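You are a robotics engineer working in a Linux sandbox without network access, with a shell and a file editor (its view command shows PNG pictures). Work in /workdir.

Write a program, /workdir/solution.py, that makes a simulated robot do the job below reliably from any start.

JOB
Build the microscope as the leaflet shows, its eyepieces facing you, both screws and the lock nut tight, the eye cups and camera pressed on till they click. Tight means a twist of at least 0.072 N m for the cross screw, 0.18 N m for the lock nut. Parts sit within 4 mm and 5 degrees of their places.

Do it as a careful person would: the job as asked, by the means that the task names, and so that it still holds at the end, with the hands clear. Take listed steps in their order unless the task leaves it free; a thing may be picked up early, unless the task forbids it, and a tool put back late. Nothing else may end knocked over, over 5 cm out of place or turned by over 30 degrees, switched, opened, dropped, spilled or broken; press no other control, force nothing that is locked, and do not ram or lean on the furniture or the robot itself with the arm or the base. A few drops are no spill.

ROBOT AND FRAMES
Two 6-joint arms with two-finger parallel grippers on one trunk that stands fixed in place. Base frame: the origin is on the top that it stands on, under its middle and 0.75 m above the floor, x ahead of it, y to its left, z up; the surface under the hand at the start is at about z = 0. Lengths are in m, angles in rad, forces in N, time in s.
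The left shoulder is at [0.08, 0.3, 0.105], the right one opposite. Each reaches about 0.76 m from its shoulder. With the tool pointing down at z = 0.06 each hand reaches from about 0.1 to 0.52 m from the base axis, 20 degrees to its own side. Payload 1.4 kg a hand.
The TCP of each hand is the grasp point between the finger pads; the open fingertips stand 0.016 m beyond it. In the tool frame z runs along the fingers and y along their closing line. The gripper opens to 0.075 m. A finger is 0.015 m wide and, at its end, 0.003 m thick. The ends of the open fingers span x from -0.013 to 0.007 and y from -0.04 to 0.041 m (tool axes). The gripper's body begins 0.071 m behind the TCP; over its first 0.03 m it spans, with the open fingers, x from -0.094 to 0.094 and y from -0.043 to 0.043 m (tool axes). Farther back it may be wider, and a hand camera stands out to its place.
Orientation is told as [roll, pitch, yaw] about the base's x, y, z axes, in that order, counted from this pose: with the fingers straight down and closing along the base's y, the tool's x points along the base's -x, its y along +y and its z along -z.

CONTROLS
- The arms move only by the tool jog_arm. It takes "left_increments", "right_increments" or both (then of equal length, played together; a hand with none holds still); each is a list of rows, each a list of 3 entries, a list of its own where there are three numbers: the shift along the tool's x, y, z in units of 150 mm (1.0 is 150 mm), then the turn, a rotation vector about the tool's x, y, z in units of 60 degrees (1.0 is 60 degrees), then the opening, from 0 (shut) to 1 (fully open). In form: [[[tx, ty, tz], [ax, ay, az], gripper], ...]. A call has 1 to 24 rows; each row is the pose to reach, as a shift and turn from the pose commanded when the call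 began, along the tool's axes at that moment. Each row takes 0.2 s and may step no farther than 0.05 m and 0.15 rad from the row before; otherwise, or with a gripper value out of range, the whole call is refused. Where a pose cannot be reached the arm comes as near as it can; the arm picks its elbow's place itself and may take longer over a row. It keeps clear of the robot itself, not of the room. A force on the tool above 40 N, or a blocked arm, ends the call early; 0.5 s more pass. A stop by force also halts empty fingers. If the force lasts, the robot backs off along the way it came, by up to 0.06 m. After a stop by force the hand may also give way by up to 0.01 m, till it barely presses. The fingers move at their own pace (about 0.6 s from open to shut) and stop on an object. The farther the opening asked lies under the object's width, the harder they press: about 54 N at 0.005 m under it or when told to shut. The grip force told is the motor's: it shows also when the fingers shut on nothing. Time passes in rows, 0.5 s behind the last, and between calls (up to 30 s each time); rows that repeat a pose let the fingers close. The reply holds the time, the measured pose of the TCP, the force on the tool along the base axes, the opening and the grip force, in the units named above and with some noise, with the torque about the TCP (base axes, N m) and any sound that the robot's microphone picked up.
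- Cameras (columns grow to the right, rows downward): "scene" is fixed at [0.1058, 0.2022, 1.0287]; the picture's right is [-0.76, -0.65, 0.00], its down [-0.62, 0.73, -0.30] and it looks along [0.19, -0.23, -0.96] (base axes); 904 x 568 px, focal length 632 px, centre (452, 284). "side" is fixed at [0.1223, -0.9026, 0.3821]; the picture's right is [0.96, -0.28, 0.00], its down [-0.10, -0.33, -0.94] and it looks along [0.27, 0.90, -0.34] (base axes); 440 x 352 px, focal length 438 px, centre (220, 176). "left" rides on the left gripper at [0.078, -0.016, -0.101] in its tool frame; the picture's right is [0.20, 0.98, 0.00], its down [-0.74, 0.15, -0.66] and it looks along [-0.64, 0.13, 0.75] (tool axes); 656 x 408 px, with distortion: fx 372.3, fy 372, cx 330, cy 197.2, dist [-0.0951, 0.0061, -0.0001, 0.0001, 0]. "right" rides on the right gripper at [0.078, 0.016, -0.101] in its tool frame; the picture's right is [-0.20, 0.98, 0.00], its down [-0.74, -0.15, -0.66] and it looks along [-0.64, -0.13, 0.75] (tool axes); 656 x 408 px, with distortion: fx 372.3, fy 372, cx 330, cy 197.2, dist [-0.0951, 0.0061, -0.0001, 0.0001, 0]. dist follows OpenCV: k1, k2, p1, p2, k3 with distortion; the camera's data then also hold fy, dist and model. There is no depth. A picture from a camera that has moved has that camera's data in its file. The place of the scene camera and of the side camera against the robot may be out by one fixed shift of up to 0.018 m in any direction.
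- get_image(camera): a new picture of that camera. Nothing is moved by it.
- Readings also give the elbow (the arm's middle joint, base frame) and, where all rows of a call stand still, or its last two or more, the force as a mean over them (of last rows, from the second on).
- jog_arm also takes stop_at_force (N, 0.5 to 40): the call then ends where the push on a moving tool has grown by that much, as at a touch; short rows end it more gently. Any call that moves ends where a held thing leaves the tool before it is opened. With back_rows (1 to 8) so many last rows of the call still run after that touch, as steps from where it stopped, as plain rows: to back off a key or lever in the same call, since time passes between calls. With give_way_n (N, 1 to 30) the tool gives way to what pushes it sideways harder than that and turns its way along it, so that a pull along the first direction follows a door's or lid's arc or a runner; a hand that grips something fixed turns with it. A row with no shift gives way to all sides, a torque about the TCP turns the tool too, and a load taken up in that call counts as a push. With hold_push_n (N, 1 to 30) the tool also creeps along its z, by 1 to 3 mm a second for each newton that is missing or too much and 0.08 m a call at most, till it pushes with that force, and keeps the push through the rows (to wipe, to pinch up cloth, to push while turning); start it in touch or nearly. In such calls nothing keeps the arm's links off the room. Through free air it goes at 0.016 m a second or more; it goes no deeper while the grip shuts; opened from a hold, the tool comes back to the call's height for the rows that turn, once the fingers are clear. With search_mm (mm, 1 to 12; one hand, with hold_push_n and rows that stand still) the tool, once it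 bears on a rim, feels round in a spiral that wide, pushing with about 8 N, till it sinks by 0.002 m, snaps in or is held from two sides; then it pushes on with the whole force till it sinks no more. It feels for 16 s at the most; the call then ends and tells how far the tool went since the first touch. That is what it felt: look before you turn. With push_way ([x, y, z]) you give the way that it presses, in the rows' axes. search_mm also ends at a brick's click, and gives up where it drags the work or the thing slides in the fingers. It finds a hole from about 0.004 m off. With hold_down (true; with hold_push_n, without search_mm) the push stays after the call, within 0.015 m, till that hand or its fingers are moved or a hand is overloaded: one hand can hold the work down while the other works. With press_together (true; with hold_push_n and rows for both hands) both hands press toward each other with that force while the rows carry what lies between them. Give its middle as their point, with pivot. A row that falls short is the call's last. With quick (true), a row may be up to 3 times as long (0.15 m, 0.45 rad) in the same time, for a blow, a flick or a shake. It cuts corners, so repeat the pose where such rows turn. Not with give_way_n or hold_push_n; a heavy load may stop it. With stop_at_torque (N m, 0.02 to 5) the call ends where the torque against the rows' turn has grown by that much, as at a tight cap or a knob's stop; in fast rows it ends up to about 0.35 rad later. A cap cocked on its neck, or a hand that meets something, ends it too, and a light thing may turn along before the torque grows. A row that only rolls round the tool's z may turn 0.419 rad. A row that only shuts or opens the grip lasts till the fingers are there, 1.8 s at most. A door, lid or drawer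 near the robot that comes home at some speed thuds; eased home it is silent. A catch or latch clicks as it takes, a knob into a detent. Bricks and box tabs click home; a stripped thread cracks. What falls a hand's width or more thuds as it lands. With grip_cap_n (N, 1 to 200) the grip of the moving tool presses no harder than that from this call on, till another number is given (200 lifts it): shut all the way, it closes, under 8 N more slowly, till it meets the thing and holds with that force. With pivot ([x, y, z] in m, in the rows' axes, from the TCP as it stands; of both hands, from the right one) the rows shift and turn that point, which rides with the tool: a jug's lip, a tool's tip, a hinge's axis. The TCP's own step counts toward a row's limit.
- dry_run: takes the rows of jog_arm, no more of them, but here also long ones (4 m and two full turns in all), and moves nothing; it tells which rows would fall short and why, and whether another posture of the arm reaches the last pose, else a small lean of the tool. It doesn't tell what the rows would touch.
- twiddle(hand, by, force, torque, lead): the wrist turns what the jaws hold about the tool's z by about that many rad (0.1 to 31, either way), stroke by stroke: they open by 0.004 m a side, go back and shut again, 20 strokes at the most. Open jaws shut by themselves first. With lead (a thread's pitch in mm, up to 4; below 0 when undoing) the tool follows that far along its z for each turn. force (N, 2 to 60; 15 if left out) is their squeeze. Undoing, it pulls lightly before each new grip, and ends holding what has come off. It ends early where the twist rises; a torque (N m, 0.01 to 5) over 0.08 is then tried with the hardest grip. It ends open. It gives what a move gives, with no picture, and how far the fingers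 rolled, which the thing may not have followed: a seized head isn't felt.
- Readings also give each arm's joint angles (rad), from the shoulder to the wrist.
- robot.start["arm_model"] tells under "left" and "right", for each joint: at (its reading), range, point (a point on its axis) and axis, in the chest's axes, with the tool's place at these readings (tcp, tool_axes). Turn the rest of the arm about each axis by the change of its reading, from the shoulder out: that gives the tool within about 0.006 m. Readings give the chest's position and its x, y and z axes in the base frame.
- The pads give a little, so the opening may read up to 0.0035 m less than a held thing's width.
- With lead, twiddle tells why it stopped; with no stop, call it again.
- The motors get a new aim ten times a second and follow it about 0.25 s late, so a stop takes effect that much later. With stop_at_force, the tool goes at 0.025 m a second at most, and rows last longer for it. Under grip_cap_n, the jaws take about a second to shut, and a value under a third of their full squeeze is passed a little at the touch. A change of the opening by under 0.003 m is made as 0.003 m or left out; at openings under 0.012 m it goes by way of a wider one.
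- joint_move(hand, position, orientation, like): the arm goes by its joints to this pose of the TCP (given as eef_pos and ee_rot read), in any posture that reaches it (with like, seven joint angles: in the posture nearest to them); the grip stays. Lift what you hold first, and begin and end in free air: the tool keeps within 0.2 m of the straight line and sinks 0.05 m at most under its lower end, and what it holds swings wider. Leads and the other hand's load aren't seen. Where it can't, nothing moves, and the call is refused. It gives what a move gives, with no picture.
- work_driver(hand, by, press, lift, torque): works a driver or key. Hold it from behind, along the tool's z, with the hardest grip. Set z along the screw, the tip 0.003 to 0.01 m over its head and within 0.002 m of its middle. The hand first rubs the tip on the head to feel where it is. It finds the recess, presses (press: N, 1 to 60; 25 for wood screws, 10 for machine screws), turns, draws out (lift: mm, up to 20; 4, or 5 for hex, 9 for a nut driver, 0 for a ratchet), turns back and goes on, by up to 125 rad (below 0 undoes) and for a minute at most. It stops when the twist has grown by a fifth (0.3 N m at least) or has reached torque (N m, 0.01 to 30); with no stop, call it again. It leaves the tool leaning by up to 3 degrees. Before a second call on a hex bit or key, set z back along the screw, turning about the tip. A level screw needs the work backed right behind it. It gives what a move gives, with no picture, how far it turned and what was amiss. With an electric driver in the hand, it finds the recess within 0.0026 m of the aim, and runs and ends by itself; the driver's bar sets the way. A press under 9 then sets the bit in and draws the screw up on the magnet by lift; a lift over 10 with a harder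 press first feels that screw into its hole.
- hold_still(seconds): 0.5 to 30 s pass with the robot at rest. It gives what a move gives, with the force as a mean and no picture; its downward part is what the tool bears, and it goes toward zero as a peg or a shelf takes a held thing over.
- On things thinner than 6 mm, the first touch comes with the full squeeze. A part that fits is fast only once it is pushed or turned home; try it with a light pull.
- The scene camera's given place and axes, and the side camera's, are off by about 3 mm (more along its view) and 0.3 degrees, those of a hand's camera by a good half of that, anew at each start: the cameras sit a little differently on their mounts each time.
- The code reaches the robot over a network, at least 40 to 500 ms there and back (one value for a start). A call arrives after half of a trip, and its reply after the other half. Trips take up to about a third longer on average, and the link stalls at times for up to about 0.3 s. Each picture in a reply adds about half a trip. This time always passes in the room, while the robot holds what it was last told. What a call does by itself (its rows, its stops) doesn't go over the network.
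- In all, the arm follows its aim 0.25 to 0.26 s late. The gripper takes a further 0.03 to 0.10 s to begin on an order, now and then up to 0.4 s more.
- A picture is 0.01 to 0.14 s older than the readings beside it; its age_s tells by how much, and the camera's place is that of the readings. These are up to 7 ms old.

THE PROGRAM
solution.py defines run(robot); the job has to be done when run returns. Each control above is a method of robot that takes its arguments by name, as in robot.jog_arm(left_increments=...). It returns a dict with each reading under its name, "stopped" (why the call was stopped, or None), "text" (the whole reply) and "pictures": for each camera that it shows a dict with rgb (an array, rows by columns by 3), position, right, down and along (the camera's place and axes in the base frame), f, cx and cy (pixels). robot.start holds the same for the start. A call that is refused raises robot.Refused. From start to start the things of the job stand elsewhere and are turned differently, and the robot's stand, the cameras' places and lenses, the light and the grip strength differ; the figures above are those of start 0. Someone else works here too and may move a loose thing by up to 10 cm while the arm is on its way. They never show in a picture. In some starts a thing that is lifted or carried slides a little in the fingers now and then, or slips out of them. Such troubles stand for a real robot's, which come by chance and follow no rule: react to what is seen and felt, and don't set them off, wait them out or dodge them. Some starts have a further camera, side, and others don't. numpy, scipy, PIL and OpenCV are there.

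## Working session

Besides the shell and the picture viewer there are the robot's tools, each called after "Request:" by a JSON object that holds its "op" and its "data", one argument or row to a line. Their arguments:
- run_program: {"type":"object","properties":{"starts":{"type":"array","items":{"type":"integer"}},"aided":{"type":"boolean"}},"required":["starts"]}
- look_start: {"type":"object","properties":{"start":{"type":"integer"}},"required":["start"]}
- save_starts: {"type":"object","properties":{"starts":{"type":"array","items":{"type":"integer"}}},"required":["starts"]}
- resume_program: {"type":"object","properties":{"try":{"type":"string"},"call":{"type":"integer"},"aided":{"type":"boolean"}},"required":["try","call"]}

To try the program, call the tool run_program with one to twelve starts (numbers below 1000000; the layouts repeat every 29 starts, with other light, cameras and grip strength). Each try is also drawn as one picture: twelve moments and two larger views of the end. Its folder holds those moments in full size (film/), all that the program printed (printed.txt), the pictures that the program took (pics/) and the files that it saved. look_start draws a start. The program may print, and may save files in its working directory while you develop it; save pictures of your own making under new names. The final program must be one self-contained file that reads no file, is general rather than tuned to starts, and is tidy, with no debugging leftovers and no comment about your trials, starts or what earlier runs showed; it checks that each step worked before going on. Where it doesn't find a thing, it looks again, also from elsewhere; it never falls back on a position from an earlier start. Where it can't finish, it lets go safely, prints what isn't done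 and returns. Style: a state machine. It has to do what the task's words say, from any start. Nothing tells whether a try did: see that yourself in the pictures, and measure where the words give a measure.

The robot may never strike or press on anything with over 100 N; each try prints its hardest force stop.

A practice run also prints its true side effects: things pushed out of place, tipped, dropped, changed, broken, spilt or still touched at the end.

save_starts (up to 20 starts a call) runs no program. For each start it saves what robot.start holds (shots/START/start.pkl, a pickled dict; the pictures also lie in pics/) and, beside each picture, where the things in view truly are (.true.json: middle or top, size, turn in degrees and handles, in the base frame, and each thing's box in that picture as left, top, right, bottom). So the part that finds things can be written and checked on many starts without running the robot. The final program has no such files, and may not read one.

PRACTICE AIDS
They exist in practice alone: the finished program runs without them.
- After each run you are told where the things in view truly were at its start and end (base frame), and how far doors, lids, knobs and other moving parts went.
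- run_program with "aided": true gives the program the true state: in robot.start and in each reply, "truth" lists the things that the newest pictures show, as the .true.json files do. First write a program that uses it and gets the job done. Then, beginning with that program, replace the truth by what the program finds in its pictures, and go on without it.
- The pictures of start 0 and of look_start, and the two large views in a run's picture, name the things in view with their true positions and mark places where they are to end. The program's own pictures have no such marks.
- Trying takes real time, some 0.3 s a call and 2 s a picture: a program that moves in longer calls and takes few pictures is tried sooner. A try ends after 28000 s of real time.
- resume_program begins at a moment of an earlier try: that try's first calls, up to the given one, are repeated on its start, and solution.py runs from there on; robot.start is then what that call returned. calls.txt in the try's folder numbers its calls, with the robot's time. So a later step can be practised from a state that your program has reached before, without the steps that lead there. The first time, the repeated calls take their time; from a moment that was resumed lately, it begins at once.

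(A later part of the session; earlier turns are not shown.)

```bash
cd /workdir; cat src/d_picture.py src/e_kin.py
```

```text
from c_parts import *
# ---------------------------------------------------------------------------------------------
# Pictures, and how a shape's edges are matched to them.


def camera_pose(data):
    u, _, v = np.linalg.svd(np.array([data["right"], data["down"], data["along"]], float).T)
    return pose(data["position"], u @ v)


class Picture:
    def __init__(self, data):
        self.rgb = np.asarray(data["rgb"])
        self.f = np.array([data["f"], data.get("fy", data["f"])], float)
        self.c = np.array([data["cx"], data["cy"]], float) - 0.5
        self.k = np.zeros(2) if data.get("dist") is None else np.array(data["dist"][:2], float)
        self.image = cv2.GaussianBlur(self.rgb.astype(np.float32), (0, 0), 0.7)
        self.free = np.zeros(self.rgb.shape[:2], np.uint8)
        self.free[2:-2, 2:-2] = 1
        self.slopes = {}

    def project(self, P):
        x = P[..., :2] / np.maximum(P[..., 2:], 1e-3)
        r = np.minimum((x * x).sum(-1, keepdims=True), 2.5)
        return x * (1 + self.k[0] * r + self.k[1] * r * r) * self.f + self.c

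    def rays(self, uv):
        x = bent = (np.asarray(uv, float) - self.c) / self.f
        for _ in range(5 if self.k.any() else 0):
            r = (x * x).sum(-1, keepdims=True)
            x = bent / (1 + self.k[0] * r + self.k[1] * r * r)
        return np.concatenate([x, np.ones_like(x[..., :1])], -1)

    def sample(self, image, uv, how=cv2.INTER_LINEAR):
        uv = np.asarray(uv, np.float32)
        if uv.ndim == 2:
            pieces = [self.sample(image, uv[None, k:k + 30000], how)[0] for k in range(0, len(uv), 30000)]
            return np.concatenate(pieces) if pieces else image[0, :0]
        return cv2.remap(image, uv[..., 0], uv[..., 1], how)

    def shows(self, uv):
        return self.sample(self.free, uv, cv2.INTER_NEAREST) > 0

    def cover(self, points, margin, mask):
        """Clears the hull of these points (camera frame) in a mask."""
        points = points[points[:, 2] > 0.01]
        if len(points) > 2:
            hull = cv2.convexHull(np.round(self.project(points)).clip(-9999, 9999).astype(np.int32))
            cv2.fillConvexPoly(mask, hull, 0)
            cv2.polylines(mask, [hull], True, 0, 2 * margin)

    def cover_balls(self, balls):
        balls = balls[(balls[:, 2] > 0.03) & (np.hypot(balls[:, 0], balls[:, 1]) < 1.5 * balls[:, 2])]
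        for uv, (_, _, z, radius) in zip(self.project(balls[:, :3]), balls):
            cv2.circle(self.free, (int(uv[0]), int(uv[1])), int((radius + 7 * MM) * self.f[0] / z + 1), 0, -1)

    def may_show(self, centre, radius):
        reach = (self.c + 40) / self.f * 1.12 * centre[2] + 1.5 * radius
        return centre[2] > 0 and bool((np.abs(centre[:2]) < reach).all())

    def gradients(self, scale):
        if scale not in self.slopes:
            image = cv2.GaussianBlur(self.image, (0, 0), 0.6 * scale)
            gain = self.free[..., None] * (1 + scale / 3) / 8 / (image.mean(-1, keepdims=True) + 40)
            self.slopes[scale] = [cv2.Sobel(image, -1, *d) * gain.astype(np.float32) for d in ((1, 0), (0, 1))]
        return self.slopes[scale]


class Edges:
    """The samples of one body's edges that a picture should show."""

    def __init__(self, picture, bodies, k):
        shape, T = bodies[k]
        P, tangent, owner, weight = shape.outline(inv(T)[:3, 3])
        seen = apply(T, P)
        uv = picture.project(seen)
        along = (picture.project(seen + 1e-4 * tangent @ T[:3, :3].T) - uv) / 1e-4
        weight = weight * np.minimum(np.linalg.norm(along, axis=1) * shape.step / 3, 1.0)
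        j = np.flatnonzero((weight > 0) & (seen[:, 2] > 0.02) & picture.shows(uv))
        normal = unit(along[j])[:, ::-1] * [1, -1]
        depth, what = cast(bodies, picture.rays(np.vstack([uv[j] - normal, uv[j] + normal])))
        depth, what, z = np.minimum(depth, 9).reshape(2, -1), what.reshape(2, -1, 4), seen[j, 2]
        slack = 3 * MM + 5 * z / picture.f[0]
        own = (what[..., 0] == k) & (what[..., 1] == owner[j]) & (np.abs(depth - z) < slack)
        alike = (what[0][:, [0, 2, 3]] == what[1][:, [0, 2, 3]]).all(1) & (np.abs(depth[0] - depth[1]) < slack)
        keep = own.any(0) & (depth.min(0) > z - slack) & ~alike
        self.index = j[keep]
        self.P, self.uv, self.normal = P[self.index], uv[self.index], normal[keep]
        colour = what[:, keep, 3]
        look = ALBEDO[colour] * np.where(what[:, keep, 2:3] > 0, WALL_SHADE, 1.0)
        self.signed = (np.linalg.norm(look[1] - look[0], axis=1) > 45) & (colour != STEEL).all(0)
        self.step = unit(look[1] - look[0])
        self.plain = np.where(colour[0] != colour[1], 1.0, np.where(self.signed, 0.5, 0.25))
        self.weight = weight[self.index] * np.where(self.signed | (colour[0] != colour[1]), 1.0, 0.4)

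    def follow(self, picture, T):
        self.uv = picture.project(apply(T, self.P))

    def strength(self, slope, rows=slice(None)):
        """How well colour slopes (samples, places, 3) across the samples suit the edges expected."""
        size = np.sqrt((slope * slope).sum(-1))
        agree = (slope * self.step[rows, None]).sum(-1) / (size + 1e-6)
        return size * np.where(self.signed[rows, None], np.clip(0.6 + 0.8 * agree, 0.15, 1.0), 1.0)

    def match(self, picture, reach):
        """Offsets in pixels, along the normals, to the likeliest edges, and the trust in each."""
        half = int(4 * reach + 4)
        u = np.arange(-half, half + 1) * 0.5
        line = self.uv[:, None] + u[None, :, None] * self.normal[:, None]
        aside = self.normal[:, None, ::-1] * [1, -1]
        profile = sum(picture.sample(picture.image, line + k * aside) for k in (-1, 0, 1)) / 3
        slope = self.strength(profile[:, 2:] - profile[:, :-2])
        peak = (slope[:, 1:-1] >= slope[:, :-2]) & (slope[:, 1:-1] > slope[:, 2:]) & picture.shows(line[:, 2:-2])
        contrast = slope[:, 1:-1] / (profile[:, 2:-2].mean(-1) + 40)
        k = np.argmax(peak * contrast / (contrast + 0.12) * np.exp(-0.5 * (u[2:-2] / reach) ** 2), 1)
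        i = np.arange(len(k))
        a, b, c = slope[i, k], slope[i, k + 1], slope[i, k + 2]
        offset = u[k + 2] + 0.5 * np.clip((a - c) / (2 * (a - 2 * b + c) - 1e-9), -1, 1)
        return offset, peak[i, k] * contrast[i, k] ** 2 / (contrast[i, k] ** 2 + 0.06 ** 2)

    def scores(self, picture, shifts, scale, most=160):
        """How well the samples lie on edges under each of these shifts in the picture."""
        total = np.cumsum(self.weight)
        rows = np.unique(np.searchsorted(total, (np.arange(most) + 0.5) / most * total[-1]))
        at, n = self.uv[rows, None] + shifts, self.normal[rows, None]
        gx, gy = (picture.sample(g, at) for g in picture.gradients(scale))
        across = self.strength(gx * n[..., :1] + gy * n[..., 1:], rows)
        across = np.maximum(across - np.linalg.norm(gx * n[..., 1:] - gy * n[..., :1], axis=-1), 0)
        return (across / (across + 0.08)).mean(0)

    def jacobian(self, picture, T):
        """How the samples move along their normals as the body shifts and turns in its own axes."""
        seen = apply(T, self.P)
        g = np.stack([((picture.project(seen + d) - self.uv) * self.normal).sum(1) for d in np.eye(3) * 1e-5], 1)
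        g = g @ T[:3, :3] / 1e-5
        return np.hstack([g, np.cross(self.P, g)])


class Fit:
    """A body's pose in a camera, fitted to a picture's edges under a prior covariance."""

    def __init__(self, picture, bodies, prior):
        self.picture, self.bodies, self.prior = picture, bodies, prior
        self.shape, self.guess = bodies[0]
        self.quality, self.misfit, self.x = 0.0, 0.0, np.zeros(6)
        self.edges = Edges(picture, bodies, 0)
        self.amount = self.edges.weight.sum()

    def solve(self):
        results = [self.refine(x, reach) for x, reach in self.candidates()]
        self.quality, self.misfit, self.x, self.H, self.b = max(results, key=lambda r: r[0] - 0.004 * r[1])
        self.T = self.guess @ nudge(self.x)
        return self

    def candidates(self):
        """Searches the prior for starting points: by shifts in the picture and by its widest other mode."""
        edges, picture, prior = self.edges, self.picture, self.prior
        J = edges.jacobian(picture, self.guess)
        bend = (J.T * edges.weight) @ J / self.amount
        if np.trace(bend @ prior) < 1.0:
            return [(self.x, 2.0)]
        middle = edges.P.mean(0)
        moved = np.array([apply(self.guess @ nudge(d), middle) for d in np.eye(7, 6) * 1e-5])
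        A = (picture.project(moved[:6]) - picture.project(moved[6])).T / 1e-5
        S = A @ prior @ A.T + 0.25 * np.eye(2)
        K = prior @ A.T @ np.linalg.inv(S)
        root = np.linalg.cholesky(prior - K @ A @ prior + 1e-12 * np.eye(6))
        size, modes = np.linalg.eigh(root.T @ bend @ root)
        width = np.minimum(3.5 * np.sqrt(np.diag(S)), 70)
        scale = 1 if width.max() < 14 else 2 if width.max() < 36 else 3
        shifts = np.stack(np.meshgrid(*(np.arange(-(w // scale), w // scale + 1) * scale for w in width)), -1)
        shifts = shifts.reshape(-1, 2)
        cost = (shifts @ np.linalg.inv(S) * shifts).sum(1)
        shifts, cost = shifts[cost < 14], cost[cost < 14]
        count = min(int(3 * math.sqrt(size[-1]) / (1.2 * scale)), 5)
        found = []
        for amount in np.arange(-count, count + 1) * 3 / (count + 0.5):
            x = root @ modes[:, -1] * amount
            edges.follow(picture, self.guess @ nudge(x))
            score = edges.scores(picture, shifts, scale) - 0.003 * (cost + amount ** 2)
            found.append((score.max(), x + K @ shifts[score.argmax()]))
        found.sort(key=lambda f: -f[0])
        return [(x, 1.5 + scale + min(math.sqrt(size[-2]), 3)) for _, x in found[:2]]

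    def refine(self, x, reach):
        picture, firmness = self.picture, np.linalg.inv(self.prior + 1e-12 * np.eye(6))
        for i, r in enumerate(np.geomspace(reach, 1.1, 3 if reach <= 2 else 5)):
            T = self.guess @ nudge(x)
            edges = self.edges if reach <= 2 else Edges(picture, [(self.shape, T)] + self.bodies[1:], 0) if i % 3 == 0 else edges
            if edges.weight.sum() < 0.3 * self.amount:
                return 0.0, 0.0, x, np.zeros((6, 6)), np.zeros(6)
            edges.follow(picture, T)
            offset, trust = edges.match(picture, r)
            J, step = edges.jacobian(picture, T), np.zeros(6)
            for _ in range(3):
                weight = trust * edges.weight * 2.5 / r ** 2 / (1 + (2 * (offset - J @ step) / r) ** 2) ** 2
                H, b = (J.T * weight) @ J, (J.T * weight) @ (offset + J @ x)
                step = np.linalg.solve(H + firmness, b) - x
            x = x + step
        hits, counts = trust * (np.abs(offset - J @ step) < 1.1), edges.weight * edges.plain
        return hits @ counts / counts.sum(), x @ firmness @ x, x, H, b

    def information(self):
        """The fit as a measurement, no finer than the models and the lens are."""
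        centre = self.shape.centre
        error = 0.1 * MM + 0.12 * norm(apply(self.T, centre)) / self.picture.f[0]
        A = adjoint(pose(centre))
        damping = np.linalg.inv(np.eye(6) + self.H @ A @ spread(error, error / self.shape.radius / DEG) @ A.T)
        return damping @ self.H, damping @ self.b
from d_picture import *
# ---------------------------------------------------------------------------------------------
# The arms' kinematics. Joints: azimuth, shoulder, elbow, wrist pitch, wrist yaw, roll.

HANDS = ("right", "left")
OTHER = {"right": "left", "left": "right"}
ROOT = {"right": np.array([0.06, -0.3, 0.105]), "left": np.array([0.06, 0.3, 0.105])}
UPPER_ARM, FOREARM, WRIST, HAND, HAND_OFFSET, SHOULDER_OFFSET = 0.264, 0.2522, 0.0739, 0.1666, 0.044, 0.02
ELBOW_BEND = 0.2402
JOINT_LOW = np.array([-2.3, -1.0, 0.45, -1.5359, -1.5359, -2.0595])
JOINT_HIGH = np.array([2.3, 2.0595, 2.75, 1.5359, 1.5359, 2.0595])
MOUNT = {"right": nudge([0.0777, 0.0161, -0.101, -0.5147, -0.633, 1.690])}
MOUNT["left"] = np.diag([1, -1, 1, 1]) @ MOUNT["right"] @ np.diag([-1, 1, 1, 1])


def links(hand, q):
    """The frames of the turret, upper arm, forearm, wrist link, hand and tool."""
    turret = pose(ROOT[hand]) @ rz(q[0])
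    upper = turret @ shift(SHOULDER_OFFSET, 0, 0) @ ry(q[1])
    fore = upper @ shift(0, 0, UPPER_ARM) @ ry(q[2] - ELBOW_BEND)
    wrist = fore @ shift(0, 0, FOREARM) @ ry(q[3] + ELBOW_BEND)
    palm = wrist @ shift(0, 0, WRIST) @ rx(-q[4])
    return turret, upper, fore, wrist, palm, palm @ rz(q[5]) @ shift(HAND_OFFSET, 0, HAND)


def forward(hand, q):
    return links(hand, q)[5]


def joint_motions(hand, q):
    """The tool's small motion, in its own axes, for a turn of each joint."""
    frames = links(hand, q)
    back = inv(frames[5])
    axes = ((0, 5, 1), (1, 4, 1), (2, 4, 1), (3, 4, 1), (4, 3, -1), (4, 5, 1))
    return np.stack([sign * adjoint(back @ frames[link])[:, axis] for link, axis, sign in axes], 1)


def wrist_place(hand, T):
    return T[:3, 3] - HAND * T[:3, 2] - HAND_OFFSET * T[:3, 0] - ROOT[hand]


def wrist_azimuth(hand, T):
    return math.atan2(*wrist_place(hand, T)[1::-1])


def inverse(hand, T):
    """The joint angles for a tool pose, or None where it is too far."""
    x, y, z = wrist_place(hand, T)
    azimuth = math.atan2(y, x)
    local = rz(-azimuth) @ T
    yaw = math.asin(max(-1.0, min(1.0, local[1, 2])))
    pitch = wrap(math.atan2(local[0, 2], local[2, 2]) - 2.5) + 2.5
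    r, h = math.hypot(x, y) - SHOULDER_OFFSET - WRIST * math.sin(pitch), z - WRIST * math.cos(pitch)
    cosine = (r * r + h * h - UPPER_ARM ** 2 - FOREARM ** 2) / (2 * UPPER_ARM * FOREARM)
    if abs(cosine) > 1:
        return None
    bend = math.acos(cosine)
    shoulder = math.atan2(r, h) - math.atan2(FOREARM * math.sin(bend), UPPER_ARM + FOREARM * cosine)
    rolled = rx(yaw) @ ry(-pitch) @ local
    elbow = bend + ELBOW_BEND
    return np.array([azimuth, shoulder, elbow, pitch - shoulder - elbow, yaw, math.atan2(rolled[1, 0], rolled[0, 0])])


def joint_room(q):
    """How far the joints are from their nearest limit."""
    return -1.0 if q is None else float(min((q - JOINT_LOW).min(), (JOINT_HIGH - q).min()))


def told_pose(reply, hand):
    roll, pitch, yaw = reply[hand + "_ee_rot"]
    return pose(reply[hand + "_eef_pos"]) @ rz(yaw) @ ry(pitch) @ rx(roll) @ DOWN


def finger_hulls(hand, opening):
    """Convex pieces of the gripper that the hand's camera sees, in the tool frame."""
    tip = [(7.5, 0, 16), (7.5, 2.5, 16), (-6, 0, 17), (-6, 2.5, 17), (7.5, 6.3, -10), (7.5, 0.5, -10), (-24, 0, -10)]
    blade = [(7.5, 6.3, -10), (7.5, 0.5, -10), (-24, 0, -10), (-60, 0, -52), (7, 3, -52), (6.5, 24, -49),
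             (6, 24.2, -59), (6, 24, -75), (6, 3, -75), (-60, 0, -75)]
    rack = [(x, y, z) for x in (6.5, -8) for y in (24, -35) for z in (-59.5, -80)]
    rail = [(x, y, z) for x in (3, -45) for y in (-52, 52) for z in (-67, -85)]
    side = -1 if hand == "right" else 1
    pieces = [(np.array(piece) * MM + [0, opening / 2, 0]) * [1, s, 1] for piece in (tip, blade) for s in (1, -1)]
    return pieces + [(np.array(rack) * MM + [0, opening / 2, 0]) * [1, side, 1], np.array(rail) * MM]


def grid(xs, ys, zs):
    return np.stack(np.meshgrid(xs, ys, zs), -1).reshape(-1, 3)


def finger_points():
    """Points over the finger on the side of +y, its inner face at y = 0."""
    points = []
    for z in (16, 12, 7, 1, -6, -14, -23, -32, -41, -50, -59):
        back, thick = np.interp(-z, (-16, 10, 35, 58), (-6, -19, -38, -94)), np.interp(-z, (-16, 10, 50), (3, 6.5, 24))
        xs = np.linspace(7, back, max(int((7 - back) / (5 if z > -10 else 9)), 2) + 1)
        points += [(x, 0, z) for x in xs] + [(x, thick, z) for x in xs]
    return np.array(points) * MM


def hand_balls(hand, opening):
    """Rows of x, y, z and radius for the two fingers, then for the rest of the hand, in the tool frame."""
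    finger = np.c_[FINGER + (0, opening / 2, 0), np.maximum(-FINGER[:, 2], 0) * 0.03]
    return np.vstack([finger, finger * (1, -1, 1, 1), PALM[hand]])


def palm_balls(hand):
    """Rows of x, y, z and radius that cover the gripper's body and its camera, in the tool frame."""
    side = 1 if hand == "right" else -1
    rail = [(*p, 10) for p in grid(np.linspace(-84, -3, 7), np.linspace(-43, 43, 7), (-69, -80))]
    motor = [(-44, 0, z, 36) for z in (-105, -130, -155)]
    camera = [(x, 16 * side, z, r) for x, z, r in ((78, -101, 17), (85, -109, 17), (58, -110, 11), (42, -112, 11), (26, -112, 11), (10, -112, 11))]
    return np.array(rail + motor + camera) * MM


def arm_balls(frames):
    """Rows of x, y, z and radius that cover the upper arm, the forearm and the wrist."""
    _, upper, fore, wrist, palm, _ = frames
    places = np.array([T[:3, 3] for T in (upper, fore, wrist, palm)])
    return np.c_[np.vstack([ARM_SHARES @ places, apply(palm, (-0.065, 0, 0))]), ARM_RADII]


FINGER = finger_points()
PALM = {hand: palm_balls(hand) for hand in HANDS}
ARM_SHARES = np.array([np.roll((1 - s, s, 0, 0), k) for k, n in enumerate((5, 6, 2)) for s in np.arange(1, n + 1) / n])
ARM_RADII = np.array([0.055] * 11 + [0.045] * 3)
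```

```bash
cd /workdir; cat src/f_belief.py src/g_world.py
```

```text
from e_kin import *
# ---------------------------------------------------------------------------------------------
# What is believed: one Kalman filter over the errors of the arms, the cameras and the parts.


class Belief:
    def __init__(self):
        self.P, self.members = np.zeros((0, 0)), []

    def enter(self, member, covariance):
        n = len(self.P)
        self.P = np.pad(self.P, (0, 6))
        self.P[n:, n:] = covariance
        self.members.append(member)
        return slice(n, n + 6)

    def observe(self, J, H, b):
        """Takes in a measurement of J times the error, given as information H and b."""
        PJ = self.P @ J.T
        gain = np.linalg.inv(np.eye(len(H)) + H @ J @ PJ)
        error = PJ @ gain @ b
        self.P -= PJ @ gain @ H @ PJ.T
        self.P = (self.P + self.P.T) / 2
        for member in self.members:
            member.correct(error[member.slot])


class Numbers:
    """Six uncertain numbers."""

    def __init__(self, belief, values, deviations):
        self.x = np.array(values, float)
        self.slot = belief.enter(self, np.diag(np.square(deviations)))

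    def correct(self, error):
        self.x += error


class Frame:
    """An uncertain pose, fixed to a parent or (with none) to the table."""

    def __init__(self, belief, parent, T, covariance):
        self.belief, self.parent, self.local = belief, parent, T
        self.slot = belief.enter(self, covariance)

    def correct(self, error):
        self.local = self.local @ nudge(error)

    @property
    def T(self):
        return self.local if self.parent is None else self.parent.T @ self.local

    def sensitivity(self):
        """How the pose moves, in its own axes, with the filter's errors."""
        if self.parent is None:
            J = np.zeros((6, len(self.belief.P)))
        else:
            J = adjoint(inv(self.local)) @ self.parent.sensitivity()
        J[:, self.slot] += np.eye(6)
        return J

    def against(self, other):
        """The pose in the frame of other, and its sensitivity."""
        if other is None:
            return self.T, self.sensitivity()
        T = inv(other.T) @ self.T
        return T, self.sensitivity() - adjoint(inv(T)) @ other.sensitivity()

    def doubt(self, other=None):
        J = self.against(other)[1]
        return J @ self.belief.P @ J.T

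    def attach(self, parent):
        self.local, J = self.against(parent)
        self.parent, P = parent, self.belief.P
        P[self.slot] = J @ P
        P[:, self.slot] = P @ J.T

    def loosen(self, covariance):
        self.belief.P[self.slot, self.slot] += covariance

    def reset(self, parent, T, covariance):
        self.parent, self.local, P = parent, T, self.belief.P
        P[self.slot] = P[:, self.slot] = 0
        self.loosen(covariance)

    def measure(self, other, error, covariance, axes=np.eye(6)):
        """Takes in that the pose against other is off by error, along these of its own axes."""
        H = np.linalg.inv(covariance)
        self.belief.observe(axes @ self.against(other)[1], H, H @ error)


class Tool(Frame):
    """Where a hand truly is. Its own pose is the part of the error that changes with the posture."""

    PLAY = 0.12 * DEG

    def __init__(self, belief, hand, q):
        self.hand, self.q, self.width, self.load, self.slack = hand, q, 75 * MM, 0.0, 0.0
        self.root = Frame(belief, None, pose(ROOT[hand]), spread(4 * MM, 0.7))
        self.offsets = Numbers(belief, np.zeros(6), np.array([0.7, 0.7, 0.7, 2, 2, 2.5]) * DEG)
        self.give = Numbers(belief, np.array([0, 0.03, 0.02, 0.4, 0.55, 0.6]) * DEG,
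                            np.array([0.01, 0.04, 0.06, 0.25, 0.3, 0.3]) * DEG)
        super().__init__(belief, None, np.eye(4), self.wobble())
        self.camera = Frame(belief, self, MOUNT[hand], spread(1.5 * MM, 0.25))

    def wobble(self, degrees=(0.05, 0.04, 0.04, 0.08, 0.09, 0.08), metres=0.2 * MM):
        J = joint_motions(self.hand, self.q) * degrees * DEG
        return J @ J.T + spread(metres, 0.0)

    def torques(self, q):
        """What the weights turn the joints with."""
        torques = np.zeros(6)
        _, upper, fore, wrist, palm, tool = links(self.hand, q)
        masses = ((1.47, upper, (0, 0, 0.13), 2), (0.98, fore, (0, 0, 0.13), 3), (0.47, wrist, (0, 0, 0.04), 4),
                  (0.4, palm, (0, 0, 0), 5), (0.7, tool, (-0.035, 0, -0.087), 6), (self.load, tool, (0, 0, 0), 6))
        places = np.array([T[:3, 3] for T in (upper, upper, fore, wrist, palm, palm)])
        axes = np.array([(0, 0, 1), upper[:3, 1], fore[:3, 1], wrist[:3, 1], -palm[:3, 0], palm[:3, 2]])
        for mass, T, centre, n in masses:
            lever = apply(T, centre) - places[:n]
            torques[:n] += 9.81 * mass * (lever[:, 0] * axes[:n, 1] - lever[:, 1] * axes[:n, 0])
        return torques

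    def sag(self, q):
        """How far the links lie off their motors, by weight and by the play in the gears."""
        torques = self.torques(q)
        return self.give.x * torques + self.PLAY * np.tanh(torques / 0.1) + (self.slack, 0, 0, 0, 0, 0)

    def true_joints(self, q):
        return q + self.offsets.x + self.sag(q)

    def at(self, q):
        return self.root.T @ pose(-ROOT[self.hand]) @ forward(self.hand, self.true_joints(q)) @ self.local

    def frames(self, q):
        """About where the links are at these readings."""
        place = self.root.local @ pose(-ROOT[self.hand])
        return [place @ T for T in links(self.hand, q + self.offsets.x + self.droop)]

    def balls(self, q, opening):
        frames = self.frames(q)
        return np.vstack([moved(frames[5], hand_balls(self.hand, opening)), arm_balls(frames)])

    def rough_joints(self, T):
        """About the readings at which the hand has this pose, or None."""
        q = inverse(self.hand, pose(ROOT[self.hand]) @ inv(self.root.local) @ T)
        return None if q is None else q - self.offsets.x - self.droop

    def joints_for(self, T):
        q = self.rough_joints(T @ inv(self.local))
        return None if q is None else q + self.droop - self.sag(q)

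    @property
    def droop(self):
        return self.give.x * (0, 4, 4, 0.5, 0, 0) + self.PLAY * np.array([0, 1, 1, 1, 0, 0])

    @property
    def T(self):
        return self.at(self.q)

    def sensitivity(self):
        J = adjoint(inv(self.T) @ self.root.T) @ self.root.sensitivity()
        J[:, self.offsets.slot] = joint_motions(self.hand, self.true_joints(self.q))
        J[:, self.give.slot] = J[:, self.offsets.slot] * self.torques(self.q)
        J[:, self.slot] = np.eye(6)
        return J

    def read(self, T, swing=0.0):
        """Takes a new reading of the pose. swing is the first joint's last clear turn, where that is known."""
        q = inverse(self.hand, T)
        if q is None:
            return
        swing = swing or q[0] - self.q[0]
        kept, P = math.exp(-norm(q - self.q) / 0.5), self.belief.P
        self.q, self.local = q, nudge(kept * twist(self.local))
        slack, self.slack = self.slack, float(np.clip(self.slack - swing, -self.PLAY, self.PLAY))
        P[self.slot] *= kept
        P[:, self.slot] *= kept
        self.loosen((1 - kept ** 2) * self.wobble() + self.wobble(np.eye(6)[0] * 0.2 * abs(slack - self.slack) / DEG, 0))
from f_belief import *
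# ---------------------------------------------------------------------------------------------
# The things on the table, followed from picture to picture.


def on_table(T, metres, degrees):
    """The covariance of a thing that rests on the table and may slide and turn there."""
    A = adjoint(inv(T) @ shift(T[0, 3], T[1, 3], 0))
    return A @ spread((metres, metres, 0.05 * MM), np.array([0.03, 0.03, degrees])) @ A.T


def loosely(shape, metres, degrees):
    """The covariance of a thing that may shift any way and turn about its middle."""
    A = adjoint(pose(shape.centre))
    return A @ spread(metres, degrees) @ A.T


class Thing(Frame):
    """A part or fixture. grain is the finest pixel size at which its kind has been checked."""

    def __init__(self, belief, kind):
        super().__init__(belief, None, np.eye(4), np.zeros((6, 6)))
        self.kind, self.shape, self.known, self.grain = kind, kind.shape, False, math.inf

    @property
    def loose(self):
        return self.parent is None and not any(getattr(other, "parent", None) is self for other in self.belief.members)

    def put(self, T, metres, degrees):
        self.reset(None, T, on_table(T, metres, degrees if self.kind.folds or T[2, 2] < 0.9 else 0.1))
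        self.known = True

    def relabel(self, T):
        """Takes a pose that leaves the thing alike as its pose."""
        A, P = adjoint(inv(T) @ self.T), self.belief.P
        self.local = self.local @ inv(self.T) @ T
        P[self.slot] = A @ P[self.slot]
        P[:, self.slot] = P[:, self.slot] @ A.T

    def nudged(self):
        """The covariance of an unnoticed push or slip."""
        if self.parent is None:
            return on_table(self.T, 5 * MM, 6 if self.kind.folds or self.T[2, 2] < 0.9 else 0.1)
        return loosely(self.shape, 3 * MM, np.array([4, 4, 6 if self.kind.folds else 0.1]))


class View:
    """A picture, the camera that took it, and how well each thing was seen in it."""

    def __init__(self, picture, camera):
        self.picture, self.camera = picture, camera
        self.quality, self.amount = {}, {}

    def shows(self, thing):
        return self.quality.get(thing, 0.0) > SEEN

    def lacks(self, thing):
        return thing in self.quality and self.amount[thing] > 20 and not self.shows(thing)


SEEN = 0.45
ROBOT = [(STAND, np.eye(4))] + [(ARM_FOOT, shift(x, y, 0)) for x, y, _ in ROOT.values()]


def note(*words):
    pass


class Table:
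    """A map of where the table has been seen bare, and where something unknown lies on it."""

    CELL, CORNER, SIZE, CLUTTER = 5 * MM, np.array([-0.06, -0.9]), (160, 300), 0.028

    def __init__(self):
        self.points = np.c_[np.indices(self.SIZE).reshape(2, -1).T * self.CELL + self.CORNER, np.zeros(np.prod(self.SIZE))]
        self.bare, self.taken = np.zeros(self.SIZE, bool), np.zeros(self.SIZE, bool)
        self.room = np.ones(self.SIZE)

    def spacing(self, mask):
        return cv2.distanceTransform(mask.astype(np.uint8), cv2.DIST_L2, 5).clip(0, 200) * self.CELL

    def mark(self, bare, taken, things):
        named = np.zeros(self.SIZE, np.uint8)
        for thing in things:
            cells = (apply(thing.T, thing.kind.skin)[:, :2] - self.CORNER) / self.CELL
            cv2.fillConvexPoly(named, cv2.convexHull(np.round(cells[:, ::-1]).astype(np.int32)), 1)
        self.bare |= bare.reshape(self.SIZE)
        self.taken = (self.taken | taken.reshape(self.SIZE)) & (self.spacing(named == 0) > 0.02)
        self.room = self.spacing(self.bare | ~self.taken)

    def distances(self, points):
        """How far points are from the table and from the unknown things on it."""
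        i, j = np.clip(np.round((points[:, :2] - self.CORNER) / self.CELL).astype(int), 0, np.array(self.SIZE) - 1).T
        return np.minimum(points[:, 2], np.hypot(self.room[i, j], np.maximum(points[:, 2] - self.CLUTTER, 0)))

    def clear_points(self, radius):
        x, y, _ = self.points.T
        return self.points[(self.spacing(self.bare).ravel() > radius) & (x > 0.05) & (x < 0.62)][::3]


class World:
    def __init__(self, start):
        self.belief = Belief()
        self.tools = {hand: Tool(self.belief, hand, inverse(hand, told_pose(start, hand))) for hand in HANDS}
        self.cameras = {hand: tool.camera for hand, tool in self.tools.items()}
        self.cameras["scene"] = Frame(self.belief, None, camera_pose(start["pictures"]["scene"]), spread(10 * MM, 0.5))
        self.things = [Thing(self.belief, kind) for kind in [BASE, *(step.kind for step in STEPS), BLOCK, LEAFLET, LEAFLET]]
        self.base, self.table, self.refused = self.things[0], Table(), []

    def known(self):
        return [thing for thing in self.things if thing.known]

    def may_hold(self, place):
        """Whether a place is near enough to the base for a part of its kit to lie there."""
        return abs(place[1] - self.base.T[1, 3]) < 0.52 if self.base.known else place[1] < 0.45

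    def unknown_height(self):
        """How high the tallest part stands that has not been found."""
        return max([t.shape.high[2] for t in self.things[:-3] if not t.known], default=0.0)

    def view(self, data, name):
        """Makes a view of a camera's picture, with the robot masked out."""
        picture, camera = Picture(data), self.cameras[name]
        back = inv(camera.T)
        for hand, tool in self.tools.items():
            if hand == name:
                for hull in finger_hulls(hand, tool.width):
                    picture.cover(apply(inv(camera.local), hull), 4, picture.free)
            else:
                picture.cover_balls(moved(back, tool.balls(tool.q, tool.width)))
        return View(picture, camera)

    def fit(self, view, thing, extra=0.0):
        back = inv(view.camera.T)
        bodies = [(t.shape, t.T) for t in [thing] + [t for t in view.amount if t is not thing and t.known]] + ROBOT
        return Fit(view.picture, [(shape, back @ T) for shape, T in bodies], thing.doubt(view.camera) + extra)

    def observe(self, view, thing, steady=False):
        """Fits a thing to a view and corrects the belief by it. A steady thing is sought farther off only if it isn't seen."""
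        best, tool = self.fit(view, thing), view.camera.parent
        view.amount[thing] = best.amount
        if best.amount < 6:
            return
        if best.solve().quality < (SEEN if steady else 0.7) and best.amount > 15 and not isinstance(thing.parent, Thing):
            wide = self.fit(view, thing, thing.nudged()).solve()
            if wide.quality > max(best.quality + 0.15, 0.55):
                note("  nudged", thing.kind.name, best.quality, wide.quality, wide.x)
                thing.loosen(thing.nudged())
                if tool and not any(view.shows(t) and t.parent is not tool for t in view.quality):
                    tool.loosen(6 * tool.wobble())
                best = wide
        view.quality[thing] = best.quality if best.misfit < 40 else 0.0
        if view.shows(thing):
            self.belief.observe(thing.against(view.camera)[1], *best.information())

    def follow(self, view, steady=None):
        """Fits the known things to a view, the plainest first."""
        back = inv(view.camera.T)
        view.amount = {t: 0.0 for t in self.known() if view.picture.may_show(apply(back @ t.T, t.shape.centre), t.shape.radius)}
        amounts = {t: self.fit(view, t).amount * (3 if t.kind is BASE else 1) for t in view.amount if t.kind is not LEAFLET}
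        for thing in sorted(amounts, key=lambda t: -amounts[t]):
            self.observe(view, thing, thing is steady)
        return view
```

```bash
cd /workdir; cat src/h_space.py src/i_plan.py src/j_arm.py
```

```text
from h_find import *
# ---------------------------------------------------------------------------------------------
# Keeping clear of things, and paths round them.

FAR = 0.03
PARK = {"right": np.array([-1.2, -0.3, 1.6, 1.0, 0, 0]), "left": np.array([1.2, -0.3, 1.6, 1.0, 0, 0])}


class Space:
    """What one arm has to keep clear of: the table up to a floor, these (shape, pose) pairs and the other arm."""

    def __init__(self, world, hand, bodies, parked=False, floor=0.0):
        self.tool, other = world.tools[hand], world.tools[OTHER[hand]]
        self.table, self.floor = world.table, floor
        frames = other.frames(PARK[other.hand] if parked else other.q)
        self.other = np.vstack([arm_balls(frames), [*apply(frames[5], (-0.02, 0, -0.07)), 0.11]])
        self.bodies = [(shape, inv(T)) for shape, T in bodies + ROBOT]
        self.centres = np.array([apply(inv(back), shape.centre) for shape, back in self.bodies])
        self.radii = np.array([shape.radius for shape, _ in self.bodies])

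    def distances(self, balls, count=None):
        """How far each ball is from the first count bodies, up to FAR."""
        P, r = balls[:, :3], balls[:, 3]
        d = np.minimum(self.table.distances(P) - r, FAR)
        middle = (P.min(0) + P.max(0)) / 2
        reach = (np.linalg.norm(P - middle, axis=1) + r).max() + FAR
        for k in np.flatnonzero((np.linalg.norm(self.centres - middle, axis=1) < self.radii + reach)[:count]):
            shape, back = self.bodies[k]
            outside = np.maximum(np.abs(apply(back, P) - shape.centre) - (shape.high - shape.centre), 0)
            j = np.flatnonzero(np.sqrt((outside * outside).sum(1)) - r < d)
            if len(j):
                d[j] = np.minimum(d[j], shape.distance(apply(back, P[j])) - r[j])
        for *centre, radius in self.other[np.linalg.norm(self.other[:, :3] - middle, axis=1) < self.other[:, 3] + reach]:
            d = np.minimum(d, np.linalg.norm(P - centre, axis=1) - r - radius - 0.01)
        return d

    def gaps(self, q, opening, load=None, T=None):
        """The clearance of the fingers with their load, that of the rest of the arm, and the height over the floor."""
        frames = self.tool.frames(q)
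        balls = hand_balls(self.tool.hand, opening)
        if load is not None:
            balls = np.vstack([np.c_[load, np.zeros(len(load))], balls])
        balls = moved(frames[5] if T is None else T, balls)
        d, n = self.distances(balls), len(PALM[self.tool.hand])
        arm = arm_balls(frames)
        hand = moved(frames[5], PALM[self.tool.hand][-7:])
        own = np.linalg.norm(hand[:, None, :3] - arm[:8, :3], axis=2) - hand[:, 3:] - arm[:8, 3] + 0.01
        return d[:-n].min(), min(d[-n:].min(), self.distances(arm[2:], -2).min(), own.min()), (balls[:, 2] - balls[:, 3]).min() - self.floor

    def path(self, start, goal, opening, load=None):
        """Joint waypoints from start to goal, or None."""
        ends = np.array([start, goal])
        tight = np.array([self.gaps(q, opening, load) for q in ends]) - 0.5 * MM

        def free(q):
            away = np.abs(ends - q).max(1, keepdims=True)
            return (self.gaps(q, opening, load) >= np.minimum(tight + 0.04 * away, 0.014).min(0)).all()

        def joined(a, b):
            n = int(np.abs(b - a) @ (0.5, 0.5, 0.4, 0.25, 0.2, 0.13) / 0.012) + 1
            return all(free(a + (b - a) * (k + 1) / n) for k in sorted(range(n), key=lambda k: -((k + 1) & -(k + 1))))

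        if joined(start, goal):
            return [goal]
        rng, trees = np.random.default_rng(0), ([(start, None)], [(goal, None)])
        for attempt in range(500):
            side = attempt % 2
            aim = ends[side] + (ends[1 - side] - ends[side]) * rng.uniform(0, 0.7)
            aim = aim + rng.normal((0, -0.15, -0.1, -0.1, 0, 0), 0.08 + attempt / 400)
            aim, tips = np.clip(aim, JOINT_LOW + 0.08, JOINT_HIGH - 0.08), []
            for tree in (trees[side], trees[1 - side]):
                node = min(tree, key=lambda node: norm(node[0] - aim))
                if not joined(node[0], aim):
                    break
                tips.append((aim, node))
                tree.append(tips[-1])
            if len(tips) == 2:
                first, second = (chain(tip) for tip in tips[::1 - 2 * side])
                points = first[::-1] + second[1:]
                kept = [0]
                while kept[-1] < len(points) - 1:
                    i = kept[-1]
                    kept.append(next(j for j in range(len(points) - 1, i, -1) if j == i + 1 or joined(points[i], points[j])))
                return [points[i] for i in kept[1:]]
        return None


def chain(node):
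    return [node[0]] + (chain(node[1]) if node[1] else [])
from h_space import *
# ---------------------------------------------------------------------------------------------
# Choosing grips, and places on the table to change them.

APPROACH, HOVER = 40 * MM, 17 * MM
FINGER_GAP, BODY_GAP, JOINT_GAP = 0.8 * MM, 4 * MM, 0.07


class Stance:
    """A hand at a part: the part's pose, the grip, and the way in which the open hand comes and goes."""

    def __init__(self, hand, T, grip, way, opening, cost):
        self.hand, self.T, self.grip, self.way, self.opening, self.cost = hand, T, grip, way, opening, cost


def sound_grips(kind):
    """The grips in which nothing but the pads meets the part."""
    def sound(grip):
        balls = moved(grip.T, hand_balls("right", grip.width + 2.5 * MM))
        d = kind.shape.distance(balls[:, :3]) - balls[:, 3] * (balls[:, 3] > 5 * MM)
        return d.min() > 0 and d[2 * len(FINGER):].min() > BODY_GAP
    return [grip for grip in kind.grips if sound(grip)]


class Planner:
    """Plans the handling of one thing. The things in ignored count as taken away."""

    def __init__(self, world, thing, ignored=()):
        self.world, self.thing, self.kind = world, thing, thing.kind
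        self.others = [(t.shape, t.T) for t in world.known() if t is not thing and t not in ignored]
        self.spaces = {hand: Space(world, hand, self.others, True) for hand in HANDS}
        self.grips = sound_grips(self.kind)

    def strain(self, hand, T):
        """What a tool pose costs the joints; infinite where they don't reach it."""
        q = self.world.tools[hand].rough_joints(T)
        room = joint_room(q)
        if room < JOINT_GAP or any(hand == h and np.abs(q - other).max() < 0.2 for h, other in self.world.refused):
            return math.inf
        return 0.03 / room + 0.1 * abs(q[4]) + 0.05 * abs(q[5]) + 0.2 * max(1.1 - q[2], 0)

    def crowding(self, hand, poses, opening):
        """What the nearness of things costs along these tool poses; infinite where the hand meets one."""
        space, worst = self.spaces[hand], 0.0
        for T in poses:
            q = space.tool.rough_joints(T)
            if joint_room(q) < JOINT_GAP - 0.03:
                return math.inf
            finger, body, _ = space.gaps(q, opening, T=T)
            if finger < FINGER_GAP or body < BODY_GAP:
                return math.inf
            worst = max(worst, 0.3 * MM / finger + 3 * MM / body)
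        return worst

    def stance(self, hand, T, grip, rise, turns=None):
        """The best way to stand at the part in pose T, from where it can be raised by the vector rise."""
        options = sorted((self.strain(hand, T @ turn @ grip.T) + self.strain(hand, pose(rise) @ T @ turn @ grip.T), k)
                         for k, turn in enumerate(turns or self.kind.turns))
        for strain, k in options:
            if strain == math.inf:
                break
            P = T @ (turns or self.kind.turns)[k]
            tool = P @ grip.T
            shares = np.linspace(0, 1, int(norm(rise) / 0.02) + 2)
            cost = self.crowding(hand, [pose(rise * s) @ tool for s in shares], grip.width)
            for gape in (16 * MM, 7 * MM) if cost < math.inf else ():
                opening = min(grip.width + gape, 75 * MM)
                for way in (-tool[:3, 2], unit(UP - tool[:3, 2]), UP):
                    poses = [pose(way * APPROACH * s) @ tool for s in (0, 0.3, 0.6, 1)]
                    balls = np.vstack([moved(inv(P) @ X, hand_balls(hand, opening)) for X in poses])
                    if (self.kind.shape.distance(balls[:, :3]) - balls[:, 3]).min() > 1.5 * MM:
                        coming = self.crowding(hand, poses, opening)
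                        if coming < math.inf:
                            return Stance(hand, P, grip, way, opening, strain / 2 + max(cost, coming) + 2 * MM / gape)
        return None

    def picks(self, hand, T, grips, most):
        """Up to so many stances from which the part in pose T can be lifted, the best first."""
        found = []
        for grip in sorted(grips, key=lambda g: g.cost + min(self.strain(hand, T @ turn @ g.T) for turn in self.kind.turns)):
            found += filter(None, [self.stance(hand, T, grip, UP * HOVER)])
            if len(found) == most:
                break
        return sorted(found, key=lambda s: s.cost + s.grip.cost)

    def fittings(self, hand, seat, step, grips):
        """The stances at which the part can be brought home to its seat, the best first."""
        rise = seat[:3, 2] * (step.depth - step.short + HOVER)
        found = [self.stance(hand, seat @ shift(0, 0, step.short), grip, rise) for grip in grips]
        return sorted(filter(None, found), key=lambda s: s.cost + s.grip.cost)

    def spots(self, near, avoid=None):
        """Free places on the table, the nearest to a point and the roomiest first."""
        size = min(self.kind.shape.high[:2] - self.kind.shape.centre[:2])
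        points = self.world.table.clear_points(size + 0.015)
        if avoid is not None:
            points = points[avoid(points)]
        balls = np.c_[points[:, :2], np.full(len(points), 0.08), np.zeros(len(points))]
        room = np.full(len(points), 0.09)
        for shape, T in self.others + ROBOT:
            for z in (0.004, 0.03):
                balls[:, 2] = z
                room = np.minimum(room, shape.distance(apply(inv(T), balls[:, :3])) + (0.0 if shape.high[2] > 0.03 else 0.01))
        order = np.argsort(np.linalg.norm(points[:, :2] - near[:2], axis=1) - 3 * room)
        spots = []
        for p in points[order[room[order] > size + 0.02]]:
            if all(norm(p - other) > 0.035 for other in spots):
                spots.append(p)
        return spots

    def rests(self, spot):
        """The poses in which the part can stand on a spot with room round it."""
        count = 12 // self.kind.folds if self.kind.folds else 1
        centre = self.kind.shape.centre * (1, 1, 0)
        poses = [pose(spot) @ rz(k * math.pi / 6) @ self.kind.rests[0] @ pose(-centre) for k in range(count)]
        skin = np.c_[self.kind.skin, np.zeros(len(self.kind.skin))]
        return [T for T in poses if self.spaces["right"].distances(moved(shift(0, 0, 0.02) @ T, skin)).min() > 0.012
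                and min(shape.distance(apply(inv(X) @ T, self.kind.skin)).min() for shape, X in self.others) > 0.012]

    def transfer(self, picks, spots, onward=None):
        """A pick, and a stance to set the part down in, on a spot from which one of the onward grips takes it."""
        for spot in spots[:40]:
            found = []
            for T in self.rests(spot):
                later = self.picks("right", T, onward, 1) if onward else []
                if onward and not later:
                    continue
                for pick in picks:
                    put = self.stance(pick.hand, T, pick.grip, UP * HOVER)
                    if put:
                        found.append((pick.cost + pick.grip.cost + put.cost + sum(s.cost + s.grip.cost for s in later), pick, put))
                        break
            if found:
                return min(found, key=lambda f: f[0])[1:]
        return None
from i_plan import *
# ---------------------------------------------------------------------------------------------
# Moving an arm. Goals are true poses of the tool; what is sent is in terms of its readings.

FULL = 75 * MM


class Trouble(Exception):
    """Something has not gone as planned."""


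class Arm:
    def __init__(self, robot, world, hand):
        self.robot, self.world, self.hand, self.tool = robot, world, hand, world.tools[hand]
        self.aim = self.told = told_pose(robot.start, hand)
        self.opening, self.cap, self.reply = FULL, 200, robot.start
        self.lead, self.camera_offsets = np.zeros(6), []
        self.read_picture(robot.start["pictures"][hand])

    def read_picture(self, data):
        """A picture's camera data are a newer reading of the pose, with a small fixed offset."""
        T = camera_pose(data) @ inv(MOUNT[self.hand])
        self.camera_offsets.append(T[:3, 3] - told_pose(self.reply, self.hand)[:3, 3])
        self.told = pose(-np.median(self.camera_offsets, 0)) @ T
        self.tool.read(self.told)

    @property
    def held(self):
        return next((thing for thing in self.world.known() if thing.parent is self.tool), None)

    @property
    def force(self):
        return np.array(self.reply[self.hand + "_wrist_force"])

    def play(self, poses, **options):
        """Sends poses as rows, and tells whether all of them were played."""
        for k in range(0, len(poses), 20):
            steps = [twist(inv(self.aim) @ T) for T in poses[k:k + 20]]
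            rows = [[(x[:3] / 0.15).tolist(), (x[3:] / (60 * DEG)).tolist(), self.opening / FULL] for x in steps]
            self.reply = self.robot.jog_arm(**{self.hand + "_increments": rows}, **options)
            azimuths = np.array([wrist_azimuth(self.hand, T) for T in poses[k:k + 20]])
            swings = [a for a in azimuths[-1] - azimuths if abs(a) > 0.6 * DEG]
            self.aim, self.told = poses[k:k + 20][-1], told_pose(self.reply, self.hand)
            self.tool.read(self.told, swings[-1] if swings else 0.0)
            self.tool.width = self.reply[self.hand + "_gripper_width"]
            if self.reply["stopped"] or "out of reach" in self.reply["text"] or "would meet" in self.reply["text"]:
                self.aim, self.lead = self.told, np.zeros(6)
                return False
        return True

    def joints_for(self, T):
        q = self.tool.joints_for(T)
        if joint_room(q) < -0.03:
            raise Trouble("the %s arm does not reach" % self.hand)
        return q

    def command(self, T):
        """The pose to ask for so that the tool truly comes to T."""
        X = forward(self.hand, self.joints_for(T))
        return pose(X[:3, 3] + self.lead[:3], rotation(self.lead[3:]) @ X[:3, :3])

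    def glide(self, goals, pace=0.01, **options):
        """Goes along straight lines through the goals, by pace metres a row."""
        poses = [self.aim]
        for start, T in zip([self.tool.T] + goals, goals):
            x = twist(inv(start) @ T)
            n = int(max(norm(x[:3]) / pace, norm(x[3:]) / min(10 * pace, 0.12))) + 1
            for k in range(n):
                goal = self.command(between(start, T, (k + 1) / n))
                y = twist(inv(poses[-1]) @ goal)
                m = int(max(norm(y[:3]) / 0.045, norm(y[3:]) / 0.14)) + 1
                poses += [poses[-1] @ nudge(y * (i + 1) / m) for i in range(m)]
        return self.play(poses[1:], **options)

    def settle(self, T, tolerance, point=(0, 0, 0), axis=UP):
        """Creeps to T till a point of the tool is within tolerance of its place there, and less nearly along an axis.

        Small shifts come out more exactly than turns do, so the tool is turned only where it has to be."""
        for _ in range(8):
            q, place = self.joints_for(T), apply(self.told, point)
            X = forward(self.hand, q)
            error, turn = apply(X, point) - place, rotvec(X[:3, :3] @ self.told[:3, :3].T)
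            turn = 0.8 * turn * (norm(turn) > 0.5 * DEG + 5 * tolerance)
            if norm(error - 0.5 * axis * (axis @ error)) < tolerance and not turn.any() or norm(self.aim[:3, 3] - X[:3, 3]) > 0.015:
                break
            swing = wrist_azimuth(self.hand, pose(error) @ self.told) - self.tool.q[0]
            q[0] += (self.tool.slack + math.copysign(Tool.PLAY, swing)) * (abs(swing) > 0.04 * DEG)
            self.play([pose(apply(forward(self.hand, q), point) - place) @ about(place, nudge(np.r_[0, 0, 0, turn])) @ self.aim])
        self.keep_aim(T)

    def keep_aim(self, T):
        """Takes the present command as the one that brings the tool to T."""
        X = forward(self.hand, self.joints_for(T))
        self.lead = np.r_[self.aim[:3, 3] - X[:3, 3], rotvec(self.aim[:3, :3] @ X[:3, :3].T)]

    def travel(self, q, opening=None, floor=0.0):
        """Goes to these joint readings on a path that is clear of everything."""
        held = self.held
        space = Space(self.world, self.hand, [(t.shape, t.T) for t in self.world.known() if t is not held], floor=floor)
        if held:
            path = space.path(self.tool.q, q, self.tool.width, apply(held.local, held.kind.skin))
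        else:
            self.opening = self.opening if opening is None else opening
            path = space.path(self.tool.q, q, max(self.opening, self.tool.width))
        if path is None:
            raise Trouble("the %s arm finds no free path" % self.hand)
        poses, start = [], inverse(self.hand, self.aim)
        for a, b in zip([self.tool.q if start is None else start] + path, path):
            poses += joint_rows(self.hand, a, b)
        self.lead = np.zeros(6)
        if not self.play(poses) and np.abs(self.tool.q - q).max() > 0.06:
            self.world.refused.append((self.hand, q))
            raise Trouble("the %s arm was stopped on its way" % self.hand)
        self.aim = between(self.aim, self.told, 0.25)

    def grip(self, opening, cap=None):
        self.opening, options = opening, {}
        if cap is not None and cap != self.cap:
            self.cap = options["grip_cap_n"] = cap
        self.play([self.aim], **options)
        return self.tool.width


def joint_rows(hand, a, b):
    """Tool poses along a line of joint angles, with a gentle start and end."""
    frames = [forward(hand, a + (b - a) * s) for s in np.linspace(0, 1, 13)]
    steps = np.array([twist(inv(A) @ B) for A, B in zip(frames, frames[1:])])
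    rows = 12 * max(np.linalg.norm(steps[:, :3], axis=1).max() / 0.04, np.linalg.norm(steps[:, 3:], axis=1).max() / 0.125)
    speeds = np.r_[0.25, 0.6, np.ones(max(math.ceil(rows - 1.7), 0)), 0.55, 0.22, 0.08]
    return [forward(hand, a + (b - a) * s) for s in np.cumsum(speeds) / speeds.sum()]
```

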